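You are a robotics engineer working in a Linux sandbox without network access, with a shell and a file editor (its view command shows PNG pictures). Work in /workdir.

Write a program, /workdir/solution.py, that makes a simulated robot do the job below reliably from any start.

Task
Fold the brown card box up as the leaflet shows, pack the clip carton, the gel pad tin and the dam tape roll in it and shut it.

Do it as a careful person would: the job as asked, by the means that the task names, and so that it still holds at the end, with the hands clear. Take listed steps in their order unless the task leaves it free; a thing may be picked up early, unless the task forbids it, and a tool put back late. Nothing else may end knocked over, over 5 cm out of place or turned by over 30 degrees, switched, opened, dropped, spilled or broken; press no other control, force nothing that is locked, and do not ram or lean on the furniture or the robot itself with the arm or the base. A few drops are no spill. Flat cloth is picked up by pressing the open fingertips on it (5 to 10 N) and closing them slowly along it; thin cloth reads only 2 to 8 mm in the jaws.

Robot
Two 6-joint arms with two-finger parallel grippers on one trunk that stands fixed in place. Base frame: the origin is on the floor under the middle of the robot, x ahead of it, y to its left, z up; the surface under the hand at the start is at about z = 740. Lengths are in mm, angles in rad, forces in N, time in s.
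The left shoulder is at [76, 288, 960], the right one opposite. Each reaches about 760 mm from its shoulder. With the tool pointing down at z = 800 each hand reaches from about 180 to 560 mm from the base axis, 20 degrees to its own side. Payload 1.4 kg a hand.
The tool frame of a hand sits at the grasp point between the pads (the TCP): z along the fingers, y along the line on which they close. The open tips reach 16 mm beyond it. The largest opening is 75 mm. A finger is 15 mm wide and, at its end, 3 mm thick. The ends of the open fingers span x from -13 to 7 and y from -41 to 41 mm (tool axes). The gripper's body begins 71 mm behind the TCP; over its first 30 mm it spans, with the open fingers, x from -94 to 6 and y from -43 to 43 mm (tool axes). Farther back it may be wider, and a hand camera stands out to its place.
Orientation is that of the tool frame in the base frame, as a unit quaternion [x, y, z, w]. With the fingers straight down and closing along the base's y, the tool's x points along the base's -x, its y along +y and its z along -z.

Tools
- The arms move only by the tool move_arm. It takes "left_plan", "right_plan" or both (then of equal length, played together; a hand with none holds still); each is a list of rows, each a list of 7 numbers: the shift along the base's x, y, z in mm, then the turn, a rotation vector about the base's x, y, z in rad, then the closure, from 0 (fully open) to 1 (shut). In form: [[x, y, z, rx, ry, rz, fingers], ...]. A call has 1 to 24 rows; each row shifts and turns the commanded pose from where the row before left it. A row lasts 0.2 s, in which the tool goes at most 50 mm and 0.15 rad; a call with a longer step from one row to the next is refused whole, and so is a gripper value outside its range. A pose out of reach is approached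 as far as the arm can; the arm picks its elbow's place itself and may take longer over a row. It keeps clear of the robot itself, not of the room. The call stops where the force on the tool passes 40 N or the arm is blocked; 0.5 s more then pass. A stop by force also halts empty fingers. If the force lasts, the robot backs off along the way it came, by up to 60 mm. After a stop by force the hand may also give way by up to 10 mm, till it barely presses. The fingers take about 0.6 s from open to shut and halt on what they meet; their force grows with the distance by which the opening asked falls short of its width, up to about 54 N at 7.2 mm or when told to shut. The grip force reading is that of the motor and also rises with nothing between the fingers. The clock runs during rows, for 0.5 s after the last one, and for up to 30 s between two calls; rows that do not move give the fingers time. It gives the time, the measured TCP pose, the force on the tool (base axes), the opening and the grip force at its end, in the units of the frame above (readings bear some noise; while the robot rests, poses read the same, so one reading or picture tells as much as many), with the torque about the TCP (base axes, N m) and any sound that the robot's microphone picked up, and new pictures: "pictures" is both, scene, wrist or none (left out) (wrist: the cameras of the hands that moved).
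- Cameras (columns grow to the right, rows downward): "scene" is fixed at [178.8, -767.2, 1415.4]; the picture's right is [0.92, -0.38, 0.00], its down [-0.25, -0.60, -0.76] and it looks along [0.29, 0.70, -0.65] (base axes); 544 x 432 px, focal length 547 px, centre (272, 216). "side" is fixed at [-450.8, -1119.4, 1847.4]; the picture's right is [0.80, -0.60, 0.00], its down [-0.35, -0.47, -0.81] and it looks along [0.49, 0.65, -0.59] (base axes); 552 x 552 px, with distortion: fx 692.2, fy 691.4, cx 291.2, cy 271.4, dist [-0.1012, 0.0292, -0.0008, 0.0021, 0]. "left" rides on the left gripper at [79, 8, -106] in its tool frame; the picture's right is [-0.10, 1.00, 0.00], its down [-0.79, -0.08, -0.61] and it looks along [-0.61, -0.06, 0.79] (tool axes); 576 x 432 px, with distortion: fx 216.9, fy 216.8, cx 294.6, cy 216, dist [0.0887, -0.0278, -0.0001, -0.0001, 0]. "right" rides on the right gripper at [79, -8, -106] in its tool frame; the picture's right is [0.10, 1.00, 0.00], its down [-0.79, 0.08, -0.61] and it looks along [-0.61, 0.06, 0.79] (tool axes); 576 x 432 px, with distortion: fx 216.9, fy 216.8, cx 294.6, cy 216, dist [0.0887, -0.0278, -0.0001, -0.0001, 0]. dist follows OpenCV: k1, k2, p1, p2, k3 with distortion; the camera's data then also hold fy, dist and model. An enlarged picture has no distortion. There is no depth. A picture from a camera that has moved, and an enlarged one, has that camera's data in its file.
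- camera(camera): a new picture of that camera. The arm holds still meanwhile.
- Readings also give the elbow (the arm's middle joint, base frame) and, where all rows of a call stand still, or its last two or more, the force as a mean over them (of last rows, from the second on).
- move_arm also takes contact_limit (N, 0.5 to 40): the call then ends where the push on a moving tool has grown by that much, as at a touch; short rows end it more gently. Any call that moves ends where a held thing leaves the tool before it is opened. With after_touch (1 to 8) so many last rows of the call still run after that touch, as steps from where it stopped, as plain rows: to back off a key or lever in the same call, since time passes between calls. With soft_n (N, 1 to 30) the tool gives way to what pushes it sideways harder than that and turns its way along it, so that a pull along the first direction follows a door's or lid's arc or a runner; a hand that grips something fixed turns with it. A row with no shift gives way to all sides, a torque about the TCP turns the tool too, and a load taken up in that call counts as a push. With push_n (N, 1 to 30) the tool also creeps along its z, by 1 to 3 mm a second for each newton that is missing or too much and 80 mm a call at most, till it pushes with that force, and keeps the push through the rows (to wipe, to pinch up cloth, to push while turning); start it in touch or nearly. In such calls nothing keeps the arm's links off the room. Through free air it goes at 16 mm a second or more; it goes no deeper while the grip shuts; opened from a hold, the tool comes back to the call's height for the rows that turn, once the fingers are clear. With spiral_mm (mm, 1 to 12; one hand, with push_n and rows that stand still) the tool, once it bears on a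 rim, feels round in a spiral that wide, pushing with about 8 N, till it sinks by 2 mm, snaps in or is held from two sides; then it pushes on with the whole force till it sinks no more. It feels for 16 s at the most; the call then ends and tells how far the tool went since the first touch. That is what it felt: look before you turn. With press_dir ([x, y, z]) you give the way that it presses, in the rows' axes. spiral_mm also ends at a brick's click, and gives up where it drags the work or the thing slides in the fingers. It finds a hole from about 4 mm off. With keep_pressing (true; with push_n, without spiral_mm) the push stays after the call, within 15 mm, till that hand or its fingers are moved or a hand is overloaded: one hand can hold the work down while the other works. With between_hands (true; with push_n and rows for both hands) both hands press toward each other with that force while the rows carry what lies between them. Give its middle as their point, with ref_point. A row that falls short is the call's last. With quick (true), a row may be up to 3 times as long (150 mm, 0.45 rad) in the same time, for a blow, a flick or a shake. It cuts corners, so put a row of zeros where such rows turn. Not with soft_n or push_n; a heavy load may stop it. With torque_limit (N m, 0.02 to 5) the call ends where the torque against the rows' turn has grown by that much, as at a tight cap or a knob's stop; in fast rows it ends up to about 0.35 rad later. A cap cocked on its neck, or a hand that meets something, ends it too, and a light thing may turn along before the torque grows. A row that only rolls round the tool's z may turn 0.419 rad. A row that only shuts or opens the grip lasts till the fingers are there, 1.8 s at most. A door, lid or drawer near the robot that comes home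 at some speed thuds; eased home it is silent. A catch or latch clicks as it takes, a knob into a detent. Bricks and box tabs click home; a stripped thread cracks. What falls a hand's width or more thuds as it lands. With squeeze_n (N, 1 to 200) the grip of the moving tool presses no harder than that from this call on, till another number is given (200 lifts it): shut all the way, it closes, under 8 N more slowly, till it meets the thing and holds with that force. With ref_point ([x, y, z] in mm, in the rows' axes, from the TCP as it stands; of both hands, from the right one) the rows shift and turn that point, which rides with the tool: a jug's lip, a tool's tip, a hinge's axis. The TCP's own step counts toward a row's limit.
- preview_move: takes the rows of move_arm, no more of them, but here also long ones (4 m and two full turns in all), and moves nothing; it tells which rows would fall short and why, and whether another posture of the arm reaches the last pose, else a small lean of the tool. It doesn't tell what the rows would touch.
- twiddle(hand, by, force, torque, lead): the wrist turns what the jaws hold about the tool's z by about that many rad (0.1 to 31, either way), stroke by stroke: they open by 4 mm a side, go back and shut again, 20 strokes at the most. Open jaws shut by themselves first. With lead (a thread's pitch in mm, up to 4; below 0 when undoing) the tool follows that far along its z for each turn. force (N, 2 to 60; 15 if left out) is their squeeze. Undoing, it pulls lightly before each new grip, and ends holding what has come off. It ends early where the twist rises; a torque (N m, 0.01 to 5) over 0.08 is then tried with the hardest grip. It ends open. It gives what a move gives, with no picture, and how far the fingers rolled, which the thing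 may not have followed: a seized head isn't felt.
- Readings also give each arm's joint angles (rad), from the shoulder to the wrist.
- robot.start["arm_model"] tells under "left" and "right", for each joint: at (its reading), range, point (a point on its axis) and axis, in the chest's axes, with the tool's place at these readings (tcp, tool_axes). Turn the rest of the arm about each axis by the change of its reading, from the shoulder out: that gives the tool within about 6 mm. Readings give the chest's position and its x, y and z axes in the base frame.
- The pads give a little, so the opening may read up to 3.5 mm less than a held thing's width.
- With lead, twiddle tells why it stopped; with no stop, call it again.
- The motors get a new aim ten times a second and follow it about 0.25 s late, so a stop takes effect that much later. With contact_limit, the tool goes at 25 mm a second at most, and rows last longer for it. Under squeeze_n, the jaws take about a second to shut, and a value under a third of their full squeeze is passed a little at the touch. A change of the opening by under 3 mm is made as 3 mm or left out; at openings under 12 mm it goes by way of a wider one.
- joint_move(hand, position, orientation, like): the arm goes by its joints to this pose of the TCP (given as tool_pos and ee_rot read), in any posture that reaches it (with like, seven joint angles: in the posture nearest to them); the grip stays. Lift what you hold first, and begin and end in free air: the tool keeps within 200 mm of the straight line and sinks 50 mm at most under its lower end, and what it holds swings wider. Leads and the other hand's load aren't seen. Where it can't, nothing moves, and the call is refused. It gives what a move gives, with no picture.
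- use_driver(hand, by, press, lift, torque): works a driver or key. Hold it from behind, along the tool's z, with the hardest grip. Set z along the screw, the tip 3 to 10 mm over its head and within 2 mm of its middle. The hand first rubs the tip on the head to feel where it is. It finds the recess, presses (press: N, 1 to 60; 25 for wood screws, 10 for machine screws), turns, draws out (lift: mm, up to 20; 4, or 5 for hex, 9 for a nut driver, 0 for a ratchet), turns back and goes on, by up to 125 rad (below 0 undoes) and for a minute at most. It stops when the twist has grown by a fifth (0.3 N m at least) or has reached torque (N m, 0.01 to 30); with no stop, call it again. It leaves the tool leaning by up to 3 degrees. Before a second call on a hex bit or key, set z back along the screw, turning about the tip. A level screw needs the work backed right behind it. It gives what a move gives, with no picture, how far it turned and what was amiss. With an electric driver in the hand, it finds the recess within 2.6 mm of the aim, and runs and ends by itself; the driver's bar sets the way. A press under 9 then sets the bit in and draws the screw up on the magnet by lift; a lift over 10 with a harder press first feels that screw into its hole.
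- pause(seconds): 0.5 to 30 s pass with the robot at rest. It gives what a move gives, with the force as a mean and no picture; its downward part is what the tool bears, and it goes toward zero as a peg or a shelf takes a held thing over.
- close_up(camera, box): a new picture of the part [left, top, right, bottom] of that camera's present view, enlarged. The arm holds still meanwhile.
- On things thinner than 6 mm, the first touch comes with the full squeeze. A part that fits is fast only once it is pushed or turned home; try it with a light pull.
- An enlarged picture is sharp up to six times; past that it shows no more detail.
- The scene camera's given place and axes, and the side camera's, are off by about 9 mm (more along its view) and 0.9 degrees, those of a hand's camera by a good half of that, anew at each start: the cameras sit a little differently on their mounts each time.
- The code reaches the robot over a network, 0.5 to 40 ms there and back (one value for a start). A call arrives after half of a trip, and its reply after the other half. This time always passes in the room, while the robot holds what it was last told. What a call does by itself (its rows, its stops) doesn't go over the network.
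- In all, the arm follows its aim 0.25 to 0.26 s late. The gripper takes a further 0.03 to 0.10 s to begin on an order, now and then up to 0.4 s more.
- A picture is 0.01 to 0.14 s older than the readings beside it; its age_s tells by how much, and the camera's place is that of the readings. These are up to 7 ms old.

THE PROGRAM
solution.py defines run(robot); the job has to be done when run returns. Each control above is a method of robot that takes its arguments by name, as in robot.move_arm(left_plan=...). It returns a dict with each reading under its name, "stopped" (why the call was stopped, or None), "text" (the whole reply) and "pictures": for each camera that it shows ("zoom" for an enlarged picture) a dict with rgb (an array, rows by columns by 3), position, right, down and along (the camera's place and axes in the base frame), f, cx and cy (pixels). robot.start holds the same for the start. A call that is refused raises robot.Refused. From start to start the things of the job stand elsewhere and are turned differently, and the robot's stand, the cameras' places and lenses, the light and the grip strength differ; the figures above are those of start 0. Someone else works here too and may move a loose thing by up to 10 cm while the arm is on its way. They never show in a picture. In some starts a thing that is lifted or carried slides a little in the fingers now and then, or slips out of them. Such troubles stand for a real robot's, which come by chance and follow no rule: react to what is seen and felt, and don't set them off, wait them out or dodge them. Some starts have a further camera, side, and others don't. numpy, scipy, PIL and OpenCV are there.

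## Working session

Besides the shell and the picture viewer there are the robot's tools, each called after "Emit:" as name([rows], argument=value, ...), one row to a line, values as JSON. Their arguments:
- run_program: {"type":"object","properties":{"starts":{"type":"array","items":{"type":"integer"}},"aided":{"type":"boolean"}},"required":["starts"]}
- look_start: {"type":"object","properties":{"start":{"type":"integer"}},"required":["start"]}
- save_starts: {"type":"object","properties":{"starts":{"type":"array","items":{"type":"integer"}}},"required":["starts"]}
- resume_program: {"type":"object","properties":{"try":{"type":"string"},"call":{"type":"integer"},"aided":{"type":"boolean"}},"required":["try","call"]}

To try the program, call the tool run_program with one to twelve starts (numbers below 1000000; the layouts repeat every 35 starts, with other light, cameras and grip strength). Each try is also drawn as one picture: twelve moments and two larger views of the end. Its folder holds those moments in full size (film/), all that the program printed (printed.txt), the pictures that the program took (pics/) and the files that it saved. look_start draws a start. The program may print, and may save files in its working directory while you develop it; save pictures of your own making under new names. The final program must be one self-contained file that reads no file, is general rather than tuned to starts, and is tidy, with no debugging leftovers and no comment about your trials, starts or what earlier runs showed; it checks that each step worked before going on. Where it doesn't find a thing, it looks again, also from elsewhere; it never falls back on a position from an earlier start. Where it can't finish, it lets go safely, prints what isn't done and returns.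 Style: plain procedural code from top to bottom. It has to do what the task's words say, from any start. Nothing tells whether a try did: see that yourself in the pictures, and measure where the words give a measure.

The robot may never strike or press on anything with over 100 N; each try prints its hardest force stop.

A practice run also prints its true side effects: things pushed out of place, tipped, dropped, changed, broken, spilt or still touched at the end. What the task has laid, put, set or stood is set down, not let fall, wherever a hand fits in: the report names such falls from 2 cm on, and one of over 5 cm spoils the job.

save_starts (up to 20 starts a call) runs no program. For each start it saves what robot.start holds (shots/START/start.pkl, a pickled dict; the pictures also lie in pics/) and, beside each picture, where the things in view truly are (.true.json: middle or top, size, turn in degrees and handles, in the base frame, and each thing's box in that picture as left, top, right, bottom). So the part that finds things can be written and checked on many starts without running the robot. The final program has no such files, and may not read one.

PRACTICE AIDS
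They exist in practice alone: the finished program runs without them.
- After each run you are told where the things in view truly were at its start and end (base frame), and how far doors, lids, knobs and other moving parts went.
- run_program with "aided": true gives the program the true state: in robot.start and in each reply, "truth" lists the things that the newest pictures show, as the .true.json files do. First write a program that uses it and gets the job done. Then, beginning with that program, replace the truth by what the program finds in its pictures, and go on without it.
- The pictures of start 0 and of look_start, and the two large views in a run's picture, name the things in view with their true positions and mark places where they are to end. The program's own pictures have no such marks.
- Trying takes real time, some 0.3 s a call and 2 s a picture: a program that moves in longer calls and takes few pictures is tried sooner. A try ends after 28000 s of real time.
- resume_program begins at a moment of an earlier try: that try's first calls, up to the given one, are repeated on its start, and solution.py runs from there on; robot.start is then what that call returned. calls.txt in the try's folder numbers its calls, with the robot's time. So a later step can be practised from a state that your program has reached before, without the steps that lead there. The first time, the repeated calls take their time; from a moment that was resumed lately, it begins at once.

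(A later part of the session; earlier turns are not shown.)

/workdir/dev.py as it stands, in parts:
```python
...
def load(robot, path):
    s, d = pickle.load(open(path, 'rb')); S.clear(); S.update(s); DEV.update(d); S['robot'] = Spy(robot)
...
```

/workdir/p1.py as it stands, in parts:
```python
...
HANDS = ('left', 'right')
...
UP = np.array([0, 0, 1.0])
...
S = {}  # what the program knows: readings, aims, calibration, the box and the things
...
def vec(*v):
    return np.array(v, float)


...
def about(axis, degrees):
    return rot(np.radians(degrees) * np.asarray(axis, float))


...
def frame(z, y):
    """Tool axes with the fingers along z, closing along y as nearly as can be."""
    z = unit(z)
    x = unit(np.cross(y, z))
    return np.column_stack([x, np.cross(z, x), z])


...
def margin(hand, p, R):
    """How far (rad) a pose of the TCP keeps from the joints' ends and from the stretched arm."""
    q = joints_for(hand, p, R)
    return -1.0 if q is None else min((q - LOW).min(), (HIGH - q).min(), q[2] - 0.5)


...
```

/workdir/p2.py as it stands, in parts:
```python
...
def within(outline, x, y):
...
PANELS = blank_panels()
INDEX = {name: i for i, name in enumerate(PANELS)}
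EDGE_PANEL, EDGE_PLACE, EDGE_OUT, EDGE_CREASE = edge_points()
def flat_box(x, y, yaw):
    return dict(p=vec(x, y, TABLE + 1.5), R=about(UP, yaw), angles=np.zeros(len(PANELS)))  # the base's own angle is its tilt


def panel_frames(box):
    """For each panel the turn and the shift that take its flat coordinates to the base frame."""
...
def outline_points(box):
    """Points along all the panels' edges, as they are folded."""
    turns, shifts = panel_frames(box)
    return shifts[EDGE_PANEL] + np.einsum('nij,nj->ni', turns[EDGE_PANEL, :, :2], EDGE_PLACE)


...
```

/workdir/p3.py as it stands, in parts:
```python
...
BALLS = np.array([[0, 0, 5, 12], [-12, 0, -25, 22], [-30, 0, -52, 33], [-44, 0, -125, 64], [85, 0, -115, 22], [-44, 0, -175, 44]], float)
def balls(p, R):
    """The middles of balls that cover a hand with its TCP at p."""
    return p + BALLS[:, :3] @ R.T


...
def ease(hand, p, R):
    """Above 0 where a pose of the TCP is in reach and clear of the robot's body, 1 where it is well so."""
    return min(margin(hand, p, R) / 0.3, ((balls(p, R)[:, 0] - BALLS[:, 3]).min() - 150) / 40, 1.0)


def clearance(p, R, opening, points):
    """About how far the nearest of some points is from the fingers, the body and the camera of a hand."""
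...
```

```bash
cd /workdir; cat p3.py p4.py
```

```text
# ---------------------------------------------------------------- room for the hands

BALLS = np.array([[0, 0, 5, 12], [-12, 0, -25, 22], [-30, 0, -52, 33], [-44, 0, -125, 64], [85, 0, -115, 22], [-44, 0, -175, 44]], float)


def balls(p, R):
    """The middles of balls that cover a hand with its TCP at p."""
    return p + BALLS[:, :3] @ R.T


def gap_between(a, b):
    return (np.linalg.norm(a[..., :, None, :] - b[..., None, :, :], axis=-1) - BALLS[:, 3:] - BALLS[:, 3]).min((-1, -2))


def ease(hand, p, R):
    """Above 0 where a pose of the TCP is in reach and clear of the robot's body, 1 where it is well so."""
    return min(margin(hand, p, R) / 0.3, ((balls(p, R)[:, 0] - BALLS[:, 3]).min() - 150) / 40, 1.0)


def clearance(p, R, opening, points):
    """About how far the nearest of some points is from the fingers, the body and the camera of a hand."""
    x, y, z = ((points - p) @ R).T
    y, up = np.abs(y), 16 - z
    finger = np.max([x - 6, (-6 - 0.6 * up - x) * 0.86, -up, up - 87, opening / 2 - y, y - opening / 2 - 3 - 0.22 * up], 0)
    body = np.max([x - 8, -100 - x, y - 46, 78 - up, up - 220], 0)
    camera = np.max([x - 102, -x, y - 22, np.abs(up - 128) - 24], 0)
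    return min(finger.min(), body.min(), camera.min())


def travel(ways):
    """Take hands to their first way points over the top of the box, then along the rest."""
    top, legs = max(outline_points(S['box'])[:, 2].max() + 35, TABLE + 80), {}
    for h, path in ways.items():
        first, *rest = path if isinstance(path, list) else [path]
        tip = S['arm'][h]['p'] + S['arm'][h]['R'] @ TIP
        legs[h] = [way([*tip[:2], max(tip[2], top)], force=np.zeros(3), at=TIP), dict(first, p=vec(*first['p'][:2], max(first['p'][2], top))), first, *rest]
    move(legs)


def tool(bulge=0, out=0, across=0):
    """Tool axes: fingers down, their slanted edges towards the heading `bulge`, the wrist leant along the first and the second axis."""
    return about([0, 1, 0], out) @ about([-1, 0, 0], across) @ about(UP, bulge) @ DOWN


def closure(opening):
    return 1 - opening / 75


# ---------------------------------------------------------------- sliding the blank

def slide_blank(x, y, yaw):
    """Draw the flat blank towards a place with a fingertip of each hand, as far as one hold allows."""
    box, middle = S['box'], vec(0, 56, 0)
    first, turn = box['p'] + box['R'] @ middle, wrap(yaw - heading(box['R'][:, 0]))
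    shift = vec(x, y, TABLE + 1.5) + about(UP, yaw) @ middle - first

    def spot(point, part):
        return first + shift * part + about(UP, turn * part) @ box['R'] @ (point - middle) + 3 * UP

    points = [vec(u, v, 0) for v in (-140, -95, -40, 10, 50, 95, 150, 210) for u in (-60, 0, 60)] + [vec(u, v, 0) for u in (-112, 112) for v in (-40, 40)]
    for share in (1, 0.7, 0.5, 0.3):
        holds = {h: [] for h in HANDS}
        for h in HANDS:
            for point in points:
                path = [spot(point, part) for part in np.linspace(0, share, 4)]
                if min(p[0] for p in path) > S['edge'] + 15:
                    turns = [tool(b * SIDE[h], out, across * SIDE[h]) for b, out, across in ((0, -20, 25), (-50, -10, 20), (-60, 5, 15), (-40, -25, 35))]
                    score, R = max(((min(ease(h, p - R @ TIP, R) for p in path), R) for R in turns), key=lambda pair: pair[0])
                    holds[h].append((score, point, R, np.array([balls(p - R @ TIP, R) for p in path])))
        pairs = [(min(a[0], b[0], gap_between(a[3], b[3]).min() / 50, np.linalg.norm(a[1] - b[1]) / 200,
                      (a[3][:, 0, 1] - b[3][:, 0, 1]).min() / 60), a, b) for a in holds['left'] for b in holds['right']]
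        score, *chosen = max(pairs, key=lambda pair: pair[0], default=(0,))
        if score > 0.5:
            break
    else:
        raise Trouble('the blank lies out of the reach of both hands')
    hold, count = dict(zip(HANDS, chosen)), int(abs(turn) * share / 10) + 1
    move({h: [way(spot(hold[h][1], 0) + 80 * UP, hold[h][2], 1, at=TIP), way(spot(hold[h][1], 0) + 10 * UP)] for h in HANDS})
    move({h: [way(spot(hold[h][1], 0)), way(force=-10 * UP)] for h in HANDS}, speed=40)
    pull = {h: 5 * unit(spot(hold[h][1], share) - spot(hold[h][1], 0.9 * share)) - 10 * UP for h in HANDS}
    move({h: [way(spot(hold[h][1], share * (i + 1) / count), force=pull[h]) for i in range(count)] for h in HANDS}, speed=80)
    for _ in range(3):
        miss = {h: (spot(hold[h][1], share) - place_of(h)) * [1, 1, 0] for h in HANDS}
        print('miss', miss)
        if max(map(np.linalg.norm, miss.values())) < 4:
            break
        move({h: way(force=S['arm'][h]['force'] + np.clip(0.3 * miss[h], -3, 3)) for h in HANDS})
    a, b = (place_of(h) for h in HANDS)
    R = about(UP, heading(a - b) - heading(hold['left'][1] - hold['right'][1]))
    S['box'] = flat_box(*((a + b - R @ (hold['left'][1] + hold['right'][1])) / 2)[:2], heading(R[:, 0]))
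    move({h: [way(force=np.zeros(3)), way(spot(hold[h][1], share) + 90 * UP)] for h in HANDS})


def look_at_blank(hands=HANDS):
    """Measure where the flat blank lies now."""
    S['spots'].append(vec(*S['box']['p'][:2], heading(S['box']['R'][:, 0])))
    for h in hands:
        move({OTHER[h]: parked(OTHER[h])})
        for p, R in viewing_poses(h, 3):
            move({h: way(p, R, 0, at=TIP)}, hold=3, pictures='wrist')
            if learn_from(h, S['reply']['pictures'][h], 8):
                break
        else:
            raise Trouble('the blank is not where it was drawn to')


# ---------------------------------------------------------------- moves about a crease

def work_at(name):
    """Take a panel's crease as the origin of `local`. Gives the hand on that panel's side, then the other."""
    _, point, axis, _ = PANELS[name]
    along = S['box']['R'] @ [*axis, 0]
    out = np.cross(UP, along)
    along = along * np.sign(along[0])
    S['origin'], S['axes'] = S['box']['p'] + S['box']['R'] @ [*point, 0], np.column_stack([out, along, UP])
    return ('left', 'right') if out[1] > 0 else ('right', 'left')


def local(p=None, R=None, grip=None, force=None, at=None, seconds=0):
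    """A way point in the crease's axes: out along the flat panel, along the crease away from the robot, and up."""
    axes = S['axes']
    mirror = vec(1, np.sign(np.linalg.det(axes)), 1)
    return way(None if p is None else S['origin'] + axes @ p, None if R is None else axes @ R * mirror, grip,
               None if force is None else axes @ force, None if at is None else at * mirror, seconds)


def local_place(hand):
    return (place_of(hand, S['arm'][hand]['at']) - S['origin']) @ S['axes']


def polar(radius, degrees, along=0):
    return vec(radius * np.cos(np.radians(degrees)), along, radius * np.sin(np.radians(degrees)))


def pad_corner(R, opening, side):
    """In the tool's axes, the lowest point of the pad's end on the finger that lies towards `side`."""
    return vec(6 * np.clip(-R[2, 0] / 0.1, -1, 1), np.sign(R[:, 1] @ side) * opening / 2, 16)


# ---------------------------------------------------------------- folding

def pry_up(hand, width, along):
    """Raise a flat panel's edge: one fingertip bears just inside the crease, the other nips the edge and rolls over it."""
    R, opening, inward = tool(90, 4, -18), width + 13, vec(-1, 0, 0)
    travel({hand: local([-7.5, along, 9], R, closure(opening), at=pad_corner(R, opening, inward))})
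    settle(hand)
    move({hand: [local([-7.5, along, 1.5]), local(force=-20 * UP)]}, speed=30)
    move({hand: local(grip=1)}, hold=6, squeeze_n=12)
    move({hand: local([-7.5, along, 1.5], tool(90, -38, -18), at=pad_corner(R, S['reply'][hand + '_width'], inward))}, turn=0.4, hold=12)
    move({hand: local([-7.5, along, 1.5], tool(90, -22, -18))}, turn=0.4)
    move({hand: local([-7.5, along, 1.5], grip=closure(70), at=pad_corner(R, 70, inward), force=-3 * UP, seconds=0.8)}, squeeze_n=200)
    move({hand: [local(force=np.zeros(3)), local([-7.5, along, 80])]})


def hold_down(hand, place, lean=40):
    """Press the card onto the table with both fingertips."""
    travel({hand: local(place + 12 * UP, tool(0, -lean), closure(20), at=TIP)})
    move({hand: [local(place + 4 * UP), local(force=-18 * UP)]}, speed=40)


def lift_off(hand):
    move({hand: [way(force=np.zeros(3)), way(place_of(hand) + 100 * UP, at=TIP)]})


def push_over(hand, holder, place, width, along, degrees, lean=40):
    """Get a fingertip under a raised panel and bend it so far, while the other hand holds the card down."""
    def pushing(angle, force):
        radius = width * np.interp(angle, [30, 110], [0.77, 0.68])
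        return local(polar(radius, angle - 7, along), tool(90, np.interp(angle, [50, 160], [50, 15])), force=polar(force, angle + 90))

    travel({hand: local([width + 12, along, 8], tool(90, 50), 1, at=TIP)})
    hold_down(holder, place, lean)
    move({hand: [pushing(a, np.interp(a, [20, 60], [0, 2.5])) for a in (17, 32, 47, 62)]}, speed=40)
    force = 2.5
    for angle in [*np.arange(80, degrees, 16), degrees, degrees, degrees]:
        move({hand: pushing(angle, force + 0.3)}, speed=40)
        x, _, z = local_place(hand)
        short = angle - 7 - heading([x, z])
        force = np.clip(force + 0.15 * short, 1, 10)
        show((angle, round(short), round(force, 1)), hand); truth(cam=None)
        if angle == degrees and abs(short) < 3:
            break
    S['robot'].pause(seconds=7)
    truth(cam=hand)
    move({hand: [pushing(a, 0) for a in np.linspace(degrees, 0.6 * degrees - 15, 5)] + [local([width + 10, along, 90])]}, speed=60)
    lift_off(holder)


def fold_side(name):
    hand, holder = work_at(name)
    travel({holder: parked(holder)})
    pry_up(hand, 49.5, 25)
    truth('pried', cam=hand)
    push_over(hand, holder, vec(-112, 25, 0), 49.5, 25, 140)


def on_panel(name, angle, point, R):
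    """Where a point and axes of the flat blank come to lie when their panel is folded so far."""
    angles = S['box']['angles'].copy()
    angles[INDEX[name]] = angle
    turn, shift = (part[INDEX[name]] for part in panel_frames(dict(S['box'], angles=angles)))
    return shift + turn @ point, turn @ R


def fold_ear(hand, name):
    """Take an ear by its faces from above and turn it well past the right angle."""
    s, end = np.sign(PANELS[name][3][0])
    point, top, now, options = vec(119 * s, 112 * end, 0), 153, S['box']['angles'][INDEX[name]], []
    for face in (1, -1):
        for lean in (0, -12, 12, -24, 24):
            for first in (0, 8, 16):
                R = about(UP, lean) @ frame([-s, 0, 0], [0, 0, face])
                poses = [on_panel(name, angle, point, R) for angle in np.linspace(now + first, top, 10)]
                score = min(ease(hand, p + lift * UP - R @ TIP, R) for p, R in poses for lift in (0, 50))
                options.append((score - first / 100 - abs(lean) / 100, R, first))
    score, R, first = max(options, key=lambda option: option[0])
    print(name, np.argmax([o[0] for o in options]), score)

    def turned(angle, lift=0, grip=None):
        p, turn = on_panel(name, angle, point, R)
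        return way(p + lift * UP, turn, grip, np.zeros(3), np.zeros(3))

    move({hand: [turned(now + first, 50, closure(44)), turned(now + first)]})
    settle(hand)
    move({hand: way(grip=1)}, hold=4)
    show('gripped', hand); truth('gripped', cam=hand)
    move({hand: [turned(angle) for angle in np.linspace(now + first, top, 10)[1:]]}, turn=0.6, hold=3)
    show('in', hand); truth('in', cam=hand)
    S['robot'].pause(seconds=7)
    move({hand: [turned(angle) for angle in np.linspace(top, 94, 5)[1:]]}, turn=0.6)
    move({hand: [way(grip=closure(24), seconds=0.6), turned(94, 50)]})
    truth('free', cam=hand)


def shift_box(x, y, yaw, tilt=0):
    """Take the box by a side wall and slide it towards a place, as far as one hold allows; there the tray is given a tilt."""
    box, middle = S['box'], vec(0, 56, 0)
    first, turn = box['p'] + box['R'] @ middle, wrap(yaw - heading(box['R'][:, 0]))
    shift = vec(x, y, TABLE + 1.5) + about(UP, yaw) @ middle - first

    def stages(share):
        turns = [(part, about(UP, turn * part) @ box['R']) for part in np.linspace(0, share, 7)]
        boxes = [dict(box, p=first + shift * part - R @ middle, R=R) for part, R in turns]
        if share == 1:
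            boxes += [dict(boxes[-1], angles=np.r_[angle, box['angles'][1:]]) for angle in np.linspace(box['angles'][0], tilt, 5)[1:]]
        return boxes, [[part[0] for part in panel_frames(b)] for b in boxes]

    turned, origin = stages(0)[1][0]
    edges = (outline_points(box) - origin) @ turned
    holds = [(vec(u, v, 30), tool(bulge, 0, lean)) for u in (-87, 87) for v in (-25, 0, 25) for bulge in (90, -90) for lean in range(-45, 46, 15)]
    holds = [(point, R) for point, R in holds if clearance(point, R, 34, edges[np.abs(edges[:, 0] - point[0]) > 5]) > 6]
    for share in (1, 0.7, 0.5, 0.3):
        boxes, frames = stages(share)
        checks = frames + [(T, t + 110 * UP) for T, t in (frames[0], frames[-1])]
        options = [(min(min(ease(h, t + T @ point, T @ R), (T @ R)[2, 2] * -3 - 1.5) for T, t in checks) - abs(point[1] - box['angles'][0]) / 1000, h, point, R)
                   for h in HANDS for point, R in holds]
        score, hand, point, R = max(options, key=lambda option: option[0])
        if score > 0.5:
            break
    else:
        raise Trouble('the box is out of reach')
    print('hold', hand, point, R[:, 2], share, score)
    poses = [(t + T @ point, T @ R) for T, t in frames]
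    travel({OTHER[hand]: parked(OTHER[hand])})
    travel({hand: [way(poses[0][0] - 60 * poses[0][1][:, 2], poses[0][1], closure(34), at=np.zeros(3)), way(poses[0][0])]})
    move({hand: way(grip=1)}, hold=4); truth(cam=None)
    move({hand: [way(*pose, force=-2.5 * UP) for pose in poses[1:]]}, speed=100, turn=0.5); truth(cam=None)
    move({hand: [way(force=np.zeros(3)), way(grip=closure(26), seconds=0.8), way(poses[-1][0] - 60 * poses[-1][1][:, 2])]}); truth(cam=None)
    S['box'] = boxes[-1]


def on_side(angle, grip=None, force=None, back=0):
    """The way point of a hand that holds the near side wall by its faces at this angle."""
    s = -np.sign(S['box']['R'][0, 0])
    p, R = on_panel('right side' if s > 0 else 'left side', angle, vec(112.5 * s, 14, 0), about([0, s, 0], 90) @ tool(-90, 0, 30))
    return way(p - back * R[:, 2], R, grip, force, np.zeros(3))


def roll_front():
    hand, holder = work_at('inner wall')
    travel({holder: parked(holder)})
    pry_up(hand, 47.2, 0)
    work_at('front wall')
    move({hand: [local([130, 0, 80], tool(90, 50), 1, np.zeros(3), TIP), local([114, 0, 6])]})
    move({holder: [on_side(82, closure(36), np.zeros(3), 75), on_side(82)]})
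    settle(holder)
    move({holder: way(grip=1)}, hold=4)
    move({holder: way(force=-10 * UP)})
    truth('held', cam=hand)
    move({hand: local([94, 0, 6])}, speed=40)
    save('under')
    roll_2()


def roll_2():
    hand, holder = work_at('front wall')

    def fork(x, z, lean, opening, fx, fz):
        R = tool(90, lean)
        return local([x, 0, z], R, closure(opening), vec(fx, 0, fz), vec(0, -np.sign(R[0, 1]) * opening / 2, 16))

    for state in ((85, 29, 50, 0, -1, 1), (72, 50, 50, 0, -1, 1), (46, 76, 50, 0, -1, 1), (12, 88, 45, 20, -2, 0), (-20, 84, 35, 45, -2, -1),
                  (-34, 72, 22, 60, -2, -2), (-39, 55, 10, 60, 0, -3), (-37, 38, 3, 56, 1, -3), (-30, 24, 0, 42, 2, -3)):
        move({hand: fork(*state)}, speed=40)
        if state[0] == 12: move({holder: on_side(90.5)})
        show(state[:2], hand); truth(cam=hand)
    save('rolled')
    roll_3()


def roll_3():
    hand, holder = work_at('front wall')
    R = tool(90)
    move({hand: local([-8, 0, 12], R, at=TIP, grip=closure(36), force=vec(1, 0, -4))}, speed=30); show('down', hand); truth(cam=hand)
    move({hand: local([-6, 0, 4], grip=closure(26), force=vec(1, 0, -5))}, speed=30); show('down', hand); truth(cam=hand)
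    move({hand: local([-3.5, 0, 4], grip=1, force=-3 * UP)}, hold=8); show('pinch', hand); truth(cam=hand); print(S['reply']['text'][:900])
    move({hand: [local(grip=closure(30), force=np.zeros(3), seconds=0.8), local([-3.5, 0, 110])]}); truth('free', cam=hand)
    move({holder: [way(grip=closure(30), force=np.zeros(3), seconds=0.8), way(S['arm'][holder]['p'] - 80 * S['arm'][holder]['R'][:, 2])]})


def raise_back():
    """Bring the back wall square to the base: the lid is held flat while the tray is rocked up onto the wall."""
    holder, hand = work_at('back wall')

    def pushing(angle, force, radius=146):
        return local(polar(radius, 164 - angle), tool(90, np.interp(angle, [0, 90], [-58, -34])), 1, polar(-force, 170 - angle), TIP)

    move({holder: [local([64, 0, 100], tool(180, 40), closure(20), np.zeros(3), TIP), local([64, 0, 12])], hand: [local([-170, 0, 110], tool(90, -58), 1, np.zeros(3), TIP), pushing(0, 0, 156)]})
    move({holder: [local([64, 0, 4]), local(force=-18 * UP)]}, speed=40)
    move({hand: [pushing(0, 0), pushing(0, 4)]}, speed=30)
    for a in (15, 30, 50, 70, 92):
        move({hand: [pushing(b, 5) for b in (a - 10, a - 5, a)]}, speed=60)
        show(a, hand); truth(cam=hand)
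    S['robot'].pause(seconds=7)
    move({hand: [pushing(a, 3) for a in np.linspace(85, 48, 6)] + [pushing(46, 0, 180)]}, speed=60)
    truth('released', cam=hand)
    lift_off(holder)


def fold_flap():
    hand, holder = work_at('lid flap')
    travel({holder: parked(holder)})
    pry_up(hand, 41.8, 0)
    truth('pried', cam=hand)
    push_over(hand, holder, vec(-55, 0, 0), 41.8, 0, 110, 25)


def fold_wing(name):
    hand, holder = work_at(name)
    travel({holder: parked(holder)})
    pry_up(hand, 41.5, 190)
    truth('pried', cam=hand)
    push_over(hand, holder, vec(-107, 190, 0), 41.5, 190, 155)


def shut_lid():
    """One hand bends the back wall and the lid over, while the other backs the box and then tucks the flap in."""
    behind, ahead = work_at('back wall')

    def fork(wall, lid, force):
        tip = polar(49.3, wall) + polar(32, wall + lid) + polar(2, wall + lid - 90)
        across = tip - polar(27, wall) - polar(1.5, wall - 90)
        R, opening = tool(90, min(66, 180 - heading(across[::2]))), np.linalg.norm(across)
        return local(tip, R, closure(opening), polar(force, wall + lid + 90), vec(0, np.sign(R[2, 1]) * opening / 2, 16))

    def on_flap(lid, flap, off=0):
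        return polar(49.3, 90) + polar(127.9, 90 + lid) + polar(28, 90 + lid + flap) + polar(2 + off, lid + flap)

    travel({ahead: [local([-165, 0, 45], tool(90, -58), 1, at=TIP), local([-141, 0, 36])], behind: dict(fork(55, 0, 0), p=local([165, 0, 70])['p'])})
    truth('ready', cam='scene'); save('ready')
    for state in ((55, 0, 0), (70, 8, 1), (88, 24, 2), (90, 40, 2.5), (90, 55, 3), (90, 67, 3.3)):
        move({behind: fork(*state)}, speed=50); show(state, behind, ahead); truth(cam=None)
    insist(behind, 6, 2.5, 2); show('lid', behind); truth(cam=None)
    save('lid')
    flap = S['box']['angles'][INDEX['lid flap']]
    move({ahead: [local([-175, 0, 55]), local([-175, 0, 95], tool(90, -55)), local(on_flap(67, flap, 12))]}, speed=80); show('front', behind, ahead); truth(cam=ahead)
    for angle in np.linspace(flap, 108, 5):
        push = (angle - flap) / 11
        move({ahead: local(on_flap(67, angle), force=vec(push, 0, 0)), behind: local(force=vec(-0.7 * push - 1.3, 0, -3))}, speed=30); show(round(angle), behind, ahead); truth(cam=None)
    for lid in (72, 77):
        move({ahead: local(on_flap(lid, 106)), behind: dict(fork(90, lid, 0), force=None)}, speed=30); show(lid, behind, ahead); truth(cam=None)
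    save('tucked')
    move({ahead: [local(force=np.zeros(3)), local([-170, 0, 75]), local([-150, 0, 115]), local([-112, 0, 100], tool(90, -35))], behind: local(force=vec(-1.5, 0, -4))}, speed=60); show('away', behind, ahead); truth(cam=None)
    move({ahead: local([-112, 0, 51], force=-4 * UP), behind: fork(90, 90, 3)}, speed=30); show('down', behind, ahead); truth(cam=None)
    move({ahead: local(force=-12 * UP)}); show('press', behind, ahead); truth(cam=None)
    S['robot'].pause(seconds=10); truth(cam=None)
    move({behind: [local(force=np.zeros(3)), local([30, 0, 100])]}); truth(cam=None)
    lift_off(ahead); truth(cam=None)
```

```bash
cd /workdir; cat dev.py x4.py dry.py mk.sh sheet.py
```

```text
# ================= development aids
import pickle, os, time, inspect
np.set_printoptions(precision=1, suppress=True, linewidth=200)
DEV = dict(calls=0, truth={}, log=[])
class Spy:
    def __init__(s, robot): s.r = robot; s.start = robot.start; s.Refused = robot.Refused; note(robot.start)
    def __getattr__(s, name):
        def call(**kw):
            r = getattr(s.r, name)(**kw); DEV['calls'] += 1; note(r)
            if r.get('stopped') or 'short by' in r['text']: print('   STOP', DEV['calls'], r['stopped'], [l[:200] for l in r['text'].split('\n') if 'short by' in l])
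            for l in r['text'].split('\n'):
                if 'sound' in l or 'click' in l: print('   SOUND', DEV['calls'], l[:200])
            return r
        return call
def note(r):
    for t in r.get('truth', []) or []: DEV['truth'][t['name'].replace('brown card box', '').strip() or 'base'] = dict(t, call=DEV['calls'])
def save(name):
    pickle.dump(({k: v for k, v in S.items() if k != 'robot'}, DEV), open(f'ck_{name}.pkl', 'wb')); print('CHECKPOINT', name, 'call', DEV['calls'], 't', S['reply']['clock'])
def load(robot, path):
    s, d = pickle.load(open(path, 'rb')); S.clear(); S.update(s); DEV.update(d); S['robot'] = Spy(robot)
def truth(tag='', cam='scene'):
    if cam: S['robot'].camera(camera=cam)
    T = DEV['truth']; seen = {} if tag else DEV.setdefault('seen', {}); b = T['base']; short = lambda n: ''.join(w[0] for w in n.split()) if n != 'lid' else n
    print('  T', tag, b['centre'], b['yaw'], b['tilt'], ' '.join(f"{short(k)}={t['now']}{'' if t['call']==DEV['calls'] else '?'}" for k, t in sorted(T.items()) if 'now' in t and abs(t['now']) > .9 and abs(t['now'] - seen.get(k, 0)) > (0 if tag else .7)))
    seen.update({k: t['now'] for k, t in T.items() if 'now' in t and (tag or abs(t['now'] - seen.get(k, 0)) > .7)})
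def true_box():
    T = DEV['truth']; tilted = T['base']['tilt'] > 4; P, Q = ([], []) if tilted else ([(0, 0)], [T['base']['centre'][:2]])
    for n in ('back wall', 'lid', 'lid flap') if tilted else ('left side', 'right side', 'front wall', 'back wall'):
        if n in T and T[n]['call'] == T['base']['call']: P.append(PANELS[n][1]); Q.append(T[n]['pivot'][:2])
    P = np.array(P, float); Q = np.array(Q, float)
    x = least_squares(lambda v: np.r_[((P @ about(UP, v[2])[:2, :2].T) + v[:2] - Q).ravel(), v[2] - T['base']['yaw']], [*Q[0], T['base']['yaw']]).x
    b = flat_box(*x)
    for n, i in INDEX.items():
        if n in T and 'now' in T[n]: b['angles'][i] = T[n]['now']
    if tilted: b['angles'][0] = T['back wall']['now']
    return b
def zoom(P, rad, name='scene'):
    c = S['scene'] if name == 'scene' else camera_of(DEV['side'])
    u, v = project(c, P); k = rad * c['focal'][0] / ((np.asarray(P) - c['position']) @ c['axes'][:, 2]); W, H = c['size']
    k = min(k, H / 2 - 1); a = k * W / H; u = np.clip(u, a, W - a); v = np.clip(v, k, H - k)
    return S['robot'].close_up(camera=name, box=[int(max(0, u - a)), int(max(0, v - k)), int(min(W, u + a)), int(min(H, v + k))])['pictures']['zoom']
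_move = move
def move(ways, **kw):
    ok = _move(ways, **kw)
    DEV['log'].append({h: (dict(S['arm'][h]), read_joints(h), S['cal'][h].copy(), kw.get('hold', 2)) for h in ways})
    return ok
def show(tag, *hs):
    r = S['reply']; A = S['axes']
    print('  ', tag, *[f"| {h[0]} at {local_place(h)} err {(place_of(h, S['arm'][h]['at']) - S['arm'][h]['p'] - S['arm'][h]['R'] @ S['arm'][h]['at']) @ A} F {np.array(r[h + '_ft_force']) @ A} w {r[h + '_width']}" for h in hs], 'gap', hgap())
def W(*v): b=S['box']; return b['p']+b['R']@(vec(*v)-[0,0,1.5])
def V(*v): return S['box']['R']@vec(*v)
def start(robot):
    begin(Spy(robot)); DEV['side']=robot.start['pictures'].get('side'); calibrate(); save('cal'); print(S['spots'])
def hzoom(h,P,rad):
    c=in_base(dict(S['lens'][h],joints=read_joints(h)))
    u,v=project(c,P); k=rad*c['focal'][0]/((np.asarray(P)-c['position'])@c['axes'][:,2]); Wd,H=c['size']
    k=min(k,H/2-1); a=k*Wd/H; u=np.clip(u,a,Wd-a); v=np.clip(v,k,H-k)
    return S['robot'].close_up(camera=h,box=[int(max(0,u-a)),int(max(0,v-k)),int(min(Wd,u+a)),int(min(H,v+k))])['pictures']['zoom']
def ang(*names): return [DEV['truth'][n]['now'] if DEV['truth'][n]['call']==DEV['calls'] else None for n in names]
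def hands(): return ('right','left') if S['mirror']>0 else ('left','right')
def tboxrel():
    b=true_box(); return np.round(S['box']['R'].T@(b['p']+DEV.get('off',0)-S['box']['p']),1)[:2], round(wrap(heading(b['R'][:,0])-heading(S['box']['R'][:,0])),1)
def hgap(): return round(float(gap_between(*[balls(*true_pose(h)) for h in HANDS])))
def look(*a, **k):
    S['robot'].camera(camera='scene'); b = true_box(); b['p'] = b['p'] + DEV.get('off', vec(2, 0, 0)); S['box'] = b
def seta(**k):
    for n,a in k.items(): S['box']['angles'][INDEX[n.replace('_',' ')]]=a
def park(): travel({h:parked(h) for h in HANDS})
def run(robot):
    load(robot,'/workdir/runs/055_start12/ck_preflap.pkl')
    fold_flap(); seta(lid_flap=62)
    park(); look(); truth('flap'); save('flap')
    shift_box(255,0,-90,S['box']['angles'][0]); park(); b=S['box']; look(); print(b['p'],S['box']['p']); truth('shifted'); save('prewing')
    if S['box']['angles'][0]<20: return
    for n in ('left lid wing','right lid wing'): fold_wing(n); truth(n); seta(**{n:90})
    park(); look(); truth('wings'); zoom(W(0,150,20),200); save('wings')
    shift_box(365,-30,0); park(); b=S['box']; look(); print(b['p'],S['box']['p']); truth('shifted'); save('preshut')
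    if 'Fake' in str(robot): shut_lid()
import sys,runpy,pickle,numpy as np,os,io,contextlib
from scipy.spatial.transform import Rotation as Rot
os.chdir('/tmp'); G={}; exec(open('/workdir/solution.py').read(),G); S=G['S']
class Fake:
    Refused=Exception; start={}
    def reply(s,grips={}):
        r=dict(S['reply'],stopped=None,text='',truth=[])
        return r
    def move_arm(s,**kw): return s.reply()
    def __getattr__(s,n): return lambda **kw: s.reply()
om=G['_move']; worst=[]
GX,GY=[a.ravel() for a in np.meshgrid(np.arange(-140,140,8.),np.arange(-180,290,8.))]
def surface():
    T,t=G['panel_frames'](S['box'])
    return np.vstack([G['outline_points'](S['box'])]+[np.c_[GX,GY][G['within'](p[3],GX,GY)]@T[i][:,:2].T+t[i] for i,p in enumerate(G['PANELS'].values())])
def mv(ways,**kw):
    w={h:x if isinstance(x,list) else [x] for h,x in ways.items()}
    path=G['sample'](w,kw.get('speed',200),kw.get('turn',.65)); info=[]
    for h in path:
        m=min(G['margin'](h,s['p'],s['R']) for s in path[h]); e=min((G['balls'](s['p'],s['R'])[:,0]-G['BALLS'][:,3]).min() for s in path[h]); pts=surface(); c=min(G['clearance'](s['p'],s['R'],75*(1-s['grip']),pts[np.linalg.norm((pts-s['p']-s['R']@[0,0,16])@s['R']*[1,0.4,1],axis=1)>32]) for s in path[h]); info.append(f'{h[0]} m={m:.2f} x={e:.0f} c={c:.0f}')
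    n=len(next(iter(path.values()))); pose=lambda h,i:(path[h][i] if h in path else S['arm'][h])
    g=min(G['gap_between'](*[G['balls'](pose(h,i)['p'],pose(h,i)['R']) for h in G['HANDS']]) for i in range(n))
    fr=sys._getframe(2); fr=fr.f_back if fr.f_code.co_name=='travel' else fr; ln=f'{fr.f_lineno} {fr.f_code.co_name}'; bad=any(float(i.split()[1][2:])<.1 or float(i.split()[2][2:])<150 or float(i.split()[3][2:])<3 for i in info) or g<10
    if (bad and 'shift_box' not in ln) or '-v' in sys.argv: sys.stderr.write(f"{'!!' if bad else '  '} line {ln} {info} gap={g:.0f} {[np.round(path[h][-1]['p']) for h in path]}\n")
    try: ok=om(ways,**kw)
    except G['Trouble'] as e:
        sys.stderr.write(f'   {e}\n')
        for h in path: S['arm'][h].update(path[h][-1])
        return True
    r=S['reply']=dict(S['reply'])
    for h in path:
        a=S['arm'][h]; q=G['joints_for'](h,a['p'],a['R']); p,R=G['forward'](h,q)[:2]
        r[h+'_tool_pos']=p; r[h+'_ee_rot']=Rot.from_matrix(R).as_quat(); r[h+'_width']=75*(1-a['grip']) if 'squeeze_n' not in kw or kw['squeeze_n']>100 else r[h+'_width']
    return True
G['_move']=mv
for n in ("show","insist","truth",'hzoom','zoom','save','settle','observe','look'): G[n]=lambda *a,**k:None
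G['ang']=lambda *a:[0]*len(a)
with contextlib.redirect_stdout(sys.stdout if "-p" in sys.argv else io.StringIO()): G['run'](Fake())
print('dry ok')
#!/bin/bash
cat "$@" > /workdir/solution.py
import sys,glob,cv2,numpy as np,os
def last():
    return sorted(glob.glob('/workdir/runs/*'),key=os.path.getmtime)[-1]
a=sys.argv[1:]
d=last() if not a or a[0]=='-' else glob.glob(f'/workdir/runs/{a[0]}_*')[0]
fs=[f for f in sorted(glob.glob(d+'/pics/*.png')) if not os.path.basename(f).startswith('000')]
sel=a[1] if len(a)>1 else ':'
fs=eval('fs['+sel+']') if ':' in sel else [fs[int(i)] for i in sel.split(',')]
cols=int(a[2]) if len(a)>2 else 3; sc=float(a[3]) if len(a)>3 else 1
ims=[]
for f in fs:
    im=cv2.imread(f); im=cv2.resize(im,(int(544*sc),int(432*sc)),interpolation=cv2.INTER_AREA); im=(255*(im/255.)**0.8).astype(np.uint8)
    cv2.putText(im,os.path.basename(f)[:-4],(3,14),0,.5,(0,0,255),1); ims.append(im)
while len(ims)%cols: ims.append(np.zeros_like(ims[0]))
cv2.imwrite('/workdir/pics/s.png',np.vstack([np.hstack(ims[i:i+cols]) for i in range(0,len(ims),cols)]))
print(d,len(fs))
```

View /workdir/start0/pics/000_scene.png

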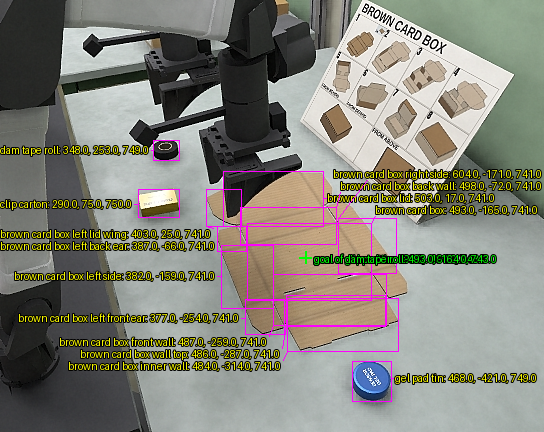

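```bash
cd /workdir; ls runs | tail -12; ls runs/056_start12 runs/056_start12/pics; cat runs/056_start12/printed.txt | tail -60; cat x5.py; cat an1.py
```

```text
046_start12
047_start12
048_start12
049_start12
050_start12
051_start12
052_start12
053_start12
054_start12
055_start12
056_start12
057_start12
runs/056_start12:
calls.txt
ck_flap.pkl
ck_prewing.pkl
film
film.png
pics
printed.txt
solution.py

runs/056_start12/pics:
370_scene.json
370_scene.png
380_left.json
380_left.png
392_left.json
392_left.png
396_scene.json
396_scene.png
397_scene.json
397_scene.png
404_scene.json
404_scene.png
405_scene.json
405_scene.png
  T pried [360.0, -68.0, 785.0] 0.0 39 bw=39.8 fw=89.4? iw=90.0 lbe=90.4 lfe=89.6? ls=90.1 lf=16.1 rbe=85.2 rfe=89.6? rs=89.2 wt=89.2
   (np.int64(80), 11, np.float64(4.1)) | l at [13.1 -1.6 25.1] err [ 4.4 -1.6 -3.4] F [ 5.9  3.9 -1.5] w 0.0 gap 42
  T  [361.0, -68.0, 785.0] 0.0 39 bw=38.8 lf=67.8
   (np.int64(96), -1, np.float64(4.0)) | l at [ 0.2 -1.6 26.2] err [-0.3 -1.6 -2.9] F [ 5.3  4.3 -2.3] w 0.0 gap 30
  T  [361.0, -68.0, 785.0] 0.0 39 lf=94.9
   (110, -6, np.float64(3.1)) | l at [-9.5  2.  27.6] err [-3.2  2.  -0.1] F [ 3.9  0.3 -2.8] w 0.0 gap 18
  T  [361.0, -68.0, 785.0] 0.0 39 lf=113.3
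   (110, -5, np.float64(2.3)) | l at [-9.3  2.7 28.1] err [-2.9  2.7  0.4] F [ 3.   0.9 -1.5] w 0.0 gap 18
  T  [361.0, -68.0, 785.0] 0.0 39 lf=112.5
   (110, -5, np.float64(1.5)) | l at [-9.1  2.9 28. ] err [-2.7  2.9  0.3] F [ 2.  -1.  -1.5] w 0.0 gap 19
  T  [361.0, -68.0, 785.0] 0.0 39 
  T  [361.0, -68.0, 785.0] 0.0 39 
  T flap [361.0, -68.0, 785.0] 0.0 39 bw=38.8 fw=89.4 iw=90.0 lbe=90.4 lfe=89.6? ls=90.1 lf=65.3 rbe=85.2? rfe=89.6? rs=89.1 wt=89.1
CHECKPOINT flap call 340 t 667.3
hold right [-87.  25.  30.] [ 0.   0.7 -0.7] 1 0.6461816744370997
  T  [356.0, -79.0, 761.0] 1.0 17 lbe=89.2 lf=65.2
  T  [248.0, -3.0, 762.0] -88.0 18 
  T  [245.0, -2.0, 741.0] -89.0 0 bw=39.9 lbe=86.7
[255.    0.  741.5] [247.   -2.2 741.5]
  T shifted [245.0, -2.0, 741.0] -89.0 0 bw=39.9 fw=89.4 iw=90.0 lbe=86.7 lfe=89.6? ls=90.5 lf=65.2? rbe=85.1 rfe=89.6? rs=89.1 wt=89.1
CHECKPOINT prewing call 348 t 688.3
def run(robot):
    load(robot,'/workdir/runs/056_start12/ck_flap.pkl')
    T,t=[p[0] for p in panel_frames(S['box'])]; p=t+T@vec(-87,25,30); R=T@tool(90,0,-45); hand='right'; work_at('back wall')
    travel({hand: way(p-90*R[:,2],R,closure(34),at=np.zeros(3))}); truth(cam=None)
    for d in (60,40,20,0):
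        move({hand:way(p-d*R[:,2])}); show(d,hand); truth(cam=None)
        if d in (40,0): zoom(p,130,'side'); zoom(p,130)
    move({hand: way(grip=1)}, hold=4); truth(cam=None); show('g',hand)
import pickle,numpy as np,sys
G={}; exec(open('p1.py').read(),G); globals().update(G)
np.set_printoptions(precision=1,suppress=True,linewidth=200)
for f in sys.argv[1:]:
  s,D=pickle.load(open(f,'rb')); S.update(s)
  for h in HANDS:
    rows=[]
    for l in D['log']:
        if h in l:
            a,q,c,hold=l[h]
            if np.linalg.norm(a['force'])==0 and a['p'][2]>800 and a['grip']<1:
                qs=inverse(h,*a['sent'])
                if qs is None: continue
                rows.append(np.r_[(qs-q)*1000,a['sense'],torques(h,q,np.zeros(3),TIP)[0],q])
    R=np.array(rows); print(f[5:16],h,len(R))
    for j in range(6):
        ok=np.abs(R[:,6+j])>.95; y=R[ok,j]; sn=R[ok,6+j]; t=R[ok,12+j]
        A=np.c_[np.ones(len(y)),sn]; x0=np.linalg.lstsq(A,y,rcond=None)[0]
        B=np.c_[A,t,sn*np.abs(t)]; x=np.linalg.lstsq(B,y,rcond=None)[0]
        print('  j',j,ok.sum(),'simple',x0,'rms %.1f'%np.std(y-A@x0),'| full',x,'rms %.1f'%np.std(y-B@x),'torque %.1f..%.1f'%(t.min(),t.max()))
```

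```bash
cd /workdir; cat > an2.py <<'E'
import pickle,numpy as np,sys
G={}; exec(''.join(open(f).read() for f in ('p1.py','p2.py','p3.py','p4.py')),G); globals().update(G)
np.set_printoptions(precision=2,suppress=True,linewidth=200)
s,D=pickle.load(open('runs/055_start12/ck_preflap.pkl','rb')); S.update(s)
GX,GY=[a.ravel() for a in np.meshgrid(np.arange(-140,140,5.),np.arange(-180,290,5.))]
def surface(box,skip):
    T,t=panel_frames(box)
    return np.vstack([outline_points(box)[EDGE_PANEL!=skip]]+[np.c_[GX,GY][within(p[3],GX,GY)]@T[i][:,:2].T+t[i] for i,p in enumerate(PANELS.values()) if i!=skip])
print(S['box'])
box=flat_box(*map(float,sys.argv[1:4])); box['angles']=S['box']['angles'].copy(); box['angles'][0]=0; box['angles'][INDEX['back wall']]=40
for name,s in (('left lid wing',-1),('right lid wing',1)):
  i=INDEX[name]; out=[]
  for face in (1,-1):
    for lam in (0,15,30,45,60):
      for b0,b1 in ((40,40),(40,55),(40,70),(55,55),(70,70)):
        R0=frame([-s*np.sin(np.radians(lam)),-np.cos(np.radians(lam)),0],[0,0,face]); pt=vec(116*s,220,0)
        E=[];C=[]
        for a in np.linspace(0,150,7):
            bx=dict(box,angles=box['angles'].copy()); bx['angles'][i]=a; b=b0+(b1-b0)*a/150; bx['angles'][INDEX['back wall']]=b; bx['angles'][INDEX['lid']]=0.7*(b-40)
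            T,t=[x[i] for x in panel_frames(bx)]; p=t+T@pt; R=T@R0
            E.append(ease('left',p,R)); C.append(clearance(p,R,3,surface(bx,i)))
        out.append((min(E),min(C),face,lam,b0,b1,np.array(E),np.array(C).round()))
  for o in sorted(out,key=lambda o:-min(o[0],1+o[1]/20))[:14]: print(name,*o[2:])
E
python an2.py 365 -70 0
```

```text
{'p': array([362.4 , -83.16, 741.5 ]), 'R': array([[ 1.  , -0.01,  0.  ],
       [ 0.01,  1.  ,  0.  ],
       [ 0.  ,  0.  ,  1.  ]]), 'angles': array([40.3, 89.4, 89.2, 90. , 40.3, -0.5,  0. , 89.2, 89.6, 85.3,  0.3, 90.2, 89.6, 90.5,  0.3])}
left lid wing 1 0 70 70 [-0.23 -0.04  0.47  1.    0.93  0.85  0.89] [20. 20. 20. 20. 15. -3. -6.]
left lid wing 1 0 55 55 [-0.82 -0.04  0.47  1.    1.    1.    1.  ] [20. 20. 20. 20. 15. -3. -6.]
left lid wing 1 15 40 40 [-1.   -0.74 -0.02  1.    1.    1.    1.  ] [ 20.  20.  20.  20.  18.   6. -10.]
left lid wing 1 15 40 55 [-1.   -0.74 -0.02  1.    1.    1.    1.  ] [ 20.  20.  20.  20.  18.   6. -10.]
left lid wing 1 15 40 70 [-1.   -0.74 -0.02  1.    1.    0.21 -0.59] [ 20.  20.  20.  20.  18.   6. -10.]
left lid wing 1 15 55 55 [-1.   -0.74 -0.02  1.    1.    1.    1.  ] [ 20.  20.  20.  20.  18.   6. -10.]
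left lid wing 1 15 70 70 [-1.   -0.74 -0.02  0.18 -0.46 -0.84 -0.59] [ 20.  20.  20.  20.  18.   6. -10.]
left lid wing -1 30 40 40 [-1.35 -0.97  0.12  0.7  -0.15 -0.9  -1.58] [ 20.  20.  20.  20.  14.   3. -10.]
left lid wing -1 45 40 40 [-1.61 -1.2  -0.04  0.21 -0.41 -0.88 -1.26] [17. 17. 17. 17. 15. 10. -8.]
left lid wing 1 30 40 40 [-1.77 -1.39 -0.44  0.85  1.    1.    1.  ] [16. 16. 16. 16. 14. 10. -6.]
left lid wing 1 30 40 55 [-1.77 -1.39 -0.44  0.85  1.    0.62  0.15] [16. 16. 16. 16. 14. 10. -6.]
left lid wing 1 30 55 55 [-1.77 -1.39 -0.44  0.85  0.83  0.32  0.15] [16. 16. 16. 16. 14. 10. -6.]
left lid wing 1 0 40 40 [-1.88 -0.04  0.47  1.    1.    1.    1.  ] [20. 20. 20. 20. 15. -3. -6.]
left lid wing 1 0 40 55 [-1.88 -0.04  0.47  1.    1.    1.    1.  ] [20. 20. 20. 20. 15. -3. -6.]
right lid wing -1 0 40 70 [1.   1.   1.   1.   1.   1.   0.64] [20. 20. 20. 20. 15. -3. -6.]
right lid wing -1 0 40 55 [ 1.    1.    1.    1.    1.    1.   -0.02] [20. 20. 20. 20. 15. -3. -6.]
right lid wing -1 0 55 55 [ 1.    1.    1.    1.    1.    1.   -0.02] [20. 20. 20. 20. 15. -3. -6.]
right lid wing -1 15 40 40 [-0.57  0.15  1.    1.    1.    1.    0.13] [ 20.  20.  20.  20.  18.   6. -10.]
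right lid wing -1 15 40 55 [-0.57 -0.05  0.57  1.    1.    1.    0.43] [ 20.  20.  20.  20.  18.   6. -10.]
right lid wing -1 0 40 40 [ 1.    1.    1.    1.    1.    0.87 -0.71] [20. 20. 20. 20. 15. -3. -6.]
right lid wing 1 30 40 40 [-2.13 -1.36 -0.59  0.25  1.    1.    1.  ] [ 20.  20.  20.  20.  14.   3. -10.]
right lid wing 1 30 40 55 [-2.13 -1.62 -0.99 -0.23  0.7   1.    1.  ] [ 20.  20.  20.  20.  14.   3. -10.]
right lid wing 1 30 40 70 [-2.13 -1.86 -1.38 -0.72  0.16  0.71  1.  ] [ 20.  20.  20.  20.  14.   3. -10.]
right lid wing 1 0 40 40 [-2.95 -2.78 -1.29  0.19  1.    1.    1.  ] [ -6.  -6.  -8.  -8.  -8. -10.  -9.]
right lid wing 1 0 40 55 [-2.95 -2.89 -1.52 -0.15  1.    1.    1.  ] [ -6.  -6.  -8.  -8.  -8. -10.  -9.]
right lid wing 1 0 40 70 [-2.95 -3.   -1.74 -0.48  0.76  1.    0.17] [ -6.  -6.  -8.  -8.  -8. -10. -10.]
right lid wing 1 0 70 70 [-1.58 -3.06 -2.67 -1.19  0.28  0.26  0.17] [ -6.  -6.  -8.  -8.  -8. -10. -10.]
right lid wing 1 15 55 55 [-2.83 -3.07 -1.81 -0.55  0.75  1.    1.  ] [10.  9.  8.  5. -2. -8. -9.]
```

```bash
cd /workdir; cat > an2.py <<'E'
import pickle,numpy as np,sys,itertools
G={}; exec(''.join(open(f).read() for f in ('p1.py','p2.py','p3.py','p4.py')),G); globals().update(G)
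np.set_printoptions(precision=2,suppress=True,linewidth=200)
s,D=pickle.load(open('runs/055_start12/ck_preflap.pkl','rb')); S.update(s)
S['cal']={h:np.zeros(17) for h in HANDS}
A=S['box']['angles'].copy(); A[0]=0
def M(h,p,R): return min(margin(h,p,R)/0.3,((balls(p,R)[:, 0] - BALLS[:, 3]).min() - 150) / 40,3)
for name,s in (('left lid wing',-1),('right lid wing',1)):
  i=INDEX[name]; out=[]; face=-s
  for lam in (0,10,20):
    R0=frame([-s*np.sin(np.radians(lam)),-np.cos(np.radians(lam)),0],[0,0,face]); pt=vec(116*s,220,0)
    for b0,b1 in ((38,38),(38,55),(38,70)):
        P=[]
        for a in np.linspace(0,153,7):
            bx=flat_box(0,0,0); bx['angles']=A.copy(); bx['angles'][i]=a; b=b0+(b1-b0)*a/150; bx['angles'][INDEX['back wall']]=b; bx['angles'][INDEX['lid']]=0.7*(b-38)
            T,t=[x[i] for x in panel_frames(bx)]; P.append((t+T@pt,T@R0))
        P.append((P[0][0]-50*P[0][1][:,2],P[0][1])); P.append((P[4][0]-50*P[4][1][:,2],P[4][1]))
        for x,y,yaw in itertools.product((365,390,415,440,465),(-190,-160,-130,-100,-70,-40,0),(-30,-15,0,15,30,45)):
            Y=about(UP,yaw); E=[M('left',Y@p+[x,y,0],Y@R) for p,R in P]
            out.append((min(E),lam,b1,x,y,yaw,np.array(E)))
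  for o in sorted(out,key=lambda o:-o[0])[:14]: print(name,*o[1:])
  pickle.dump(out,open(f'/tmp/w{s}.pkl','wb'))
a,b=[pickle.load(open(f'/tmp/w{s}.pkl','rb')) for s in (-1,1)]
best={}
for k,o in enumerate((a,b)):
    for r in o: best.setdefault(r[3:6],[(-9,),(-9,)]); best[r[3:6]][k]=max(best[r[3:6]][k],r[:3])
for k,v in sorted(best.items(),key=lambda kv:-min(kv[1])[0])[:15]: print(k,np.array(v).ravel())
E
python an2.py
```

```text
left lid wing 0 38 465 -190 15 [0.56 0.87 1.5  2.3  3.   2.63 2.35 0.3  2.83]
left lid wing 0 38 465 -160 15 [0.56 0.87 1.5  2.3  2.84 2.63 2.35 0.3  2.62]
left lid wing 0 55 465 -190 15 [0.56 0.98 1.74 2.69 3.   2.6  2.16 0.3  2.98]
left lid wing 0 55 465 -160 15 [0.56 0.98 1.74 2.69 3.   2.88 2.44 0.3  3.  ]
left lid wing 0 38 465 -130 15 [0.48 0.87 1.5  2.27 2.61 2.63 2.35 0.22 2.45]
left lid wing 0 55 465 -130 15 [0.48 0.98 1.74 2.69 3.   2.98 2.57 0.22 3.  ]
left lid wing 20 38 440 -190 0 [0.23 0.94 1.74 2.91 2.99 2.31 1.93 0.12 2.47]
left lid wing 20 38 465 -190 0 [ 0.08  1.47  2.37  3.    2.76  1.98  1.5  -0.05  2.26]
left lid wing 20 38 440 -160 0 [ 0.05  0.94  1.74  2.91  3.    2.29  1.85 -0.12  2.44]
left lid wing 0 38 465 -100 15 [ 0.22  0.87  1.5   2.06  2.43  2.63  2.35 -0.14  2.33]
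left lid wing 0 55 465 -100 15 [ 0.22  0.98  1.74  2.69  3.    3.    2.65 -0.14  3.  ]
left lid wing 10 38 415 -190 0 [ 0.07  0.74  1.42  2.4   3.    2.81  2.45 -0.18  3.  ]
left lid wing 10 55 415 -190 0 [ 0.07  0.74  1.42  2.4   2.24  1.42  0.92 -0.18  1.74]
left lid wing 20 38 465 -160 0 [-0.1   1.29  2.37  3.    2.78  1.98  1.45 -0.29  2.24]
right lid wing 10 38 465 -190 30 [2.71 3.   3.   3.   3.   3.   2.65 2.56 3.  ]
right lid wing 0 55 440 -190 30 [3.   3.   3.   3.   3.   2.87 2.55 2.9  3.  ]
right lid wing 0 55 415 -190 30 [2.88 3.   3.   3.   3.   3.   2.68 2.53 3.  ]
right lid wing 0 38 465 -190 30 [3.   3.   3.   3.   3.   3.   2.49 3.   3.  ]
right lid wing 0 55 415 -160 30 [2.75 3.   3.   3.   3.   3.   2.54 2.46 3.  ]
right lid wing 10 38 465 -160 30 [2.58 2.89 3.   3.   3.   3.   2.51 2.43 3.  ]
right lid wing 0 38 440 -190 30 [3.   3.   3.   3.   3.   2.84 2.43 2.9  2.85]
right lid wing 10 55 390 -160 30 [2.67 3.   3.   3.   2.87 2.77 2.53 2.49 2.43]
right lid wing 0 55 465 -190 30 [3.   3.   3.   3.   2.61 2.43 2.43 3.   2.77]
right lid wing 0 55 440 -160 30 [3.   3.   3.   3.   3.   3.   2.4  2.83 3.  ]
right lid wing 0 55 415 -130 30 [2.67 3.   3.   3.   3.   3.   2.38 2.44 3.  ]
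right lid wing 10 55 465 -40 45 [2.43 3.   3.   3.   3.   3.   2.94 2.36 2.61]
right lid wing 10 55 390 -130 30 [2.52 3.   3.   3.   2.99 2.93 2.53 2.34 2.52]
right lid wing 0 38 465 -160 30 [3.   3.   3.   3.   3.   2.89 2.34 2.97 2.97]
(465, -190, 15) [ 0.3  0.  55.   1.4  0.  38. ]
(465, -160, 15) [ 0.3   0.   55.    1.44 10.   38.  ]
(465, -130, 15) [ 0.22  0.   55.    1.24 10.   38.  ]
(465, -100, 15) [-0.14  0.   55.    1.02 10.   38.  ]
(415, -190, 0) [-0.18 10.   55.    0.33  0.   38.  ]
(440, -190, 15) [-0.32  0.   55.    1.71 10.   38.  ]
(440, -160, 15) [-0.32  0.   55.    1.54 10.   38.  ]
(440, -130, 15) [-0.32  0.   55.    1.36 10.   55.  ]
(440, -100, 15) [-0.32  0.   55.    1.19 10.   55.  ]
(365, -190, 0) [-0.34  0.   55.    0.74  0.   55.  ]
(390, -190, 0) [-0.34 10.   55.    0.62  0.   55.  ]
(390, -160, 0) [-0.34 10.   55.    0.45  0.   55.  ]
(465, -70, 15) [-0.36 10.   55.    0.89 10.   55.  ]
(465, -40, 15) [-0.36 10.   55.    0.7  10.   55.  ]
(415, -160, 0) [-0.41 20.   38.    0.34  0.   55.  ]
```

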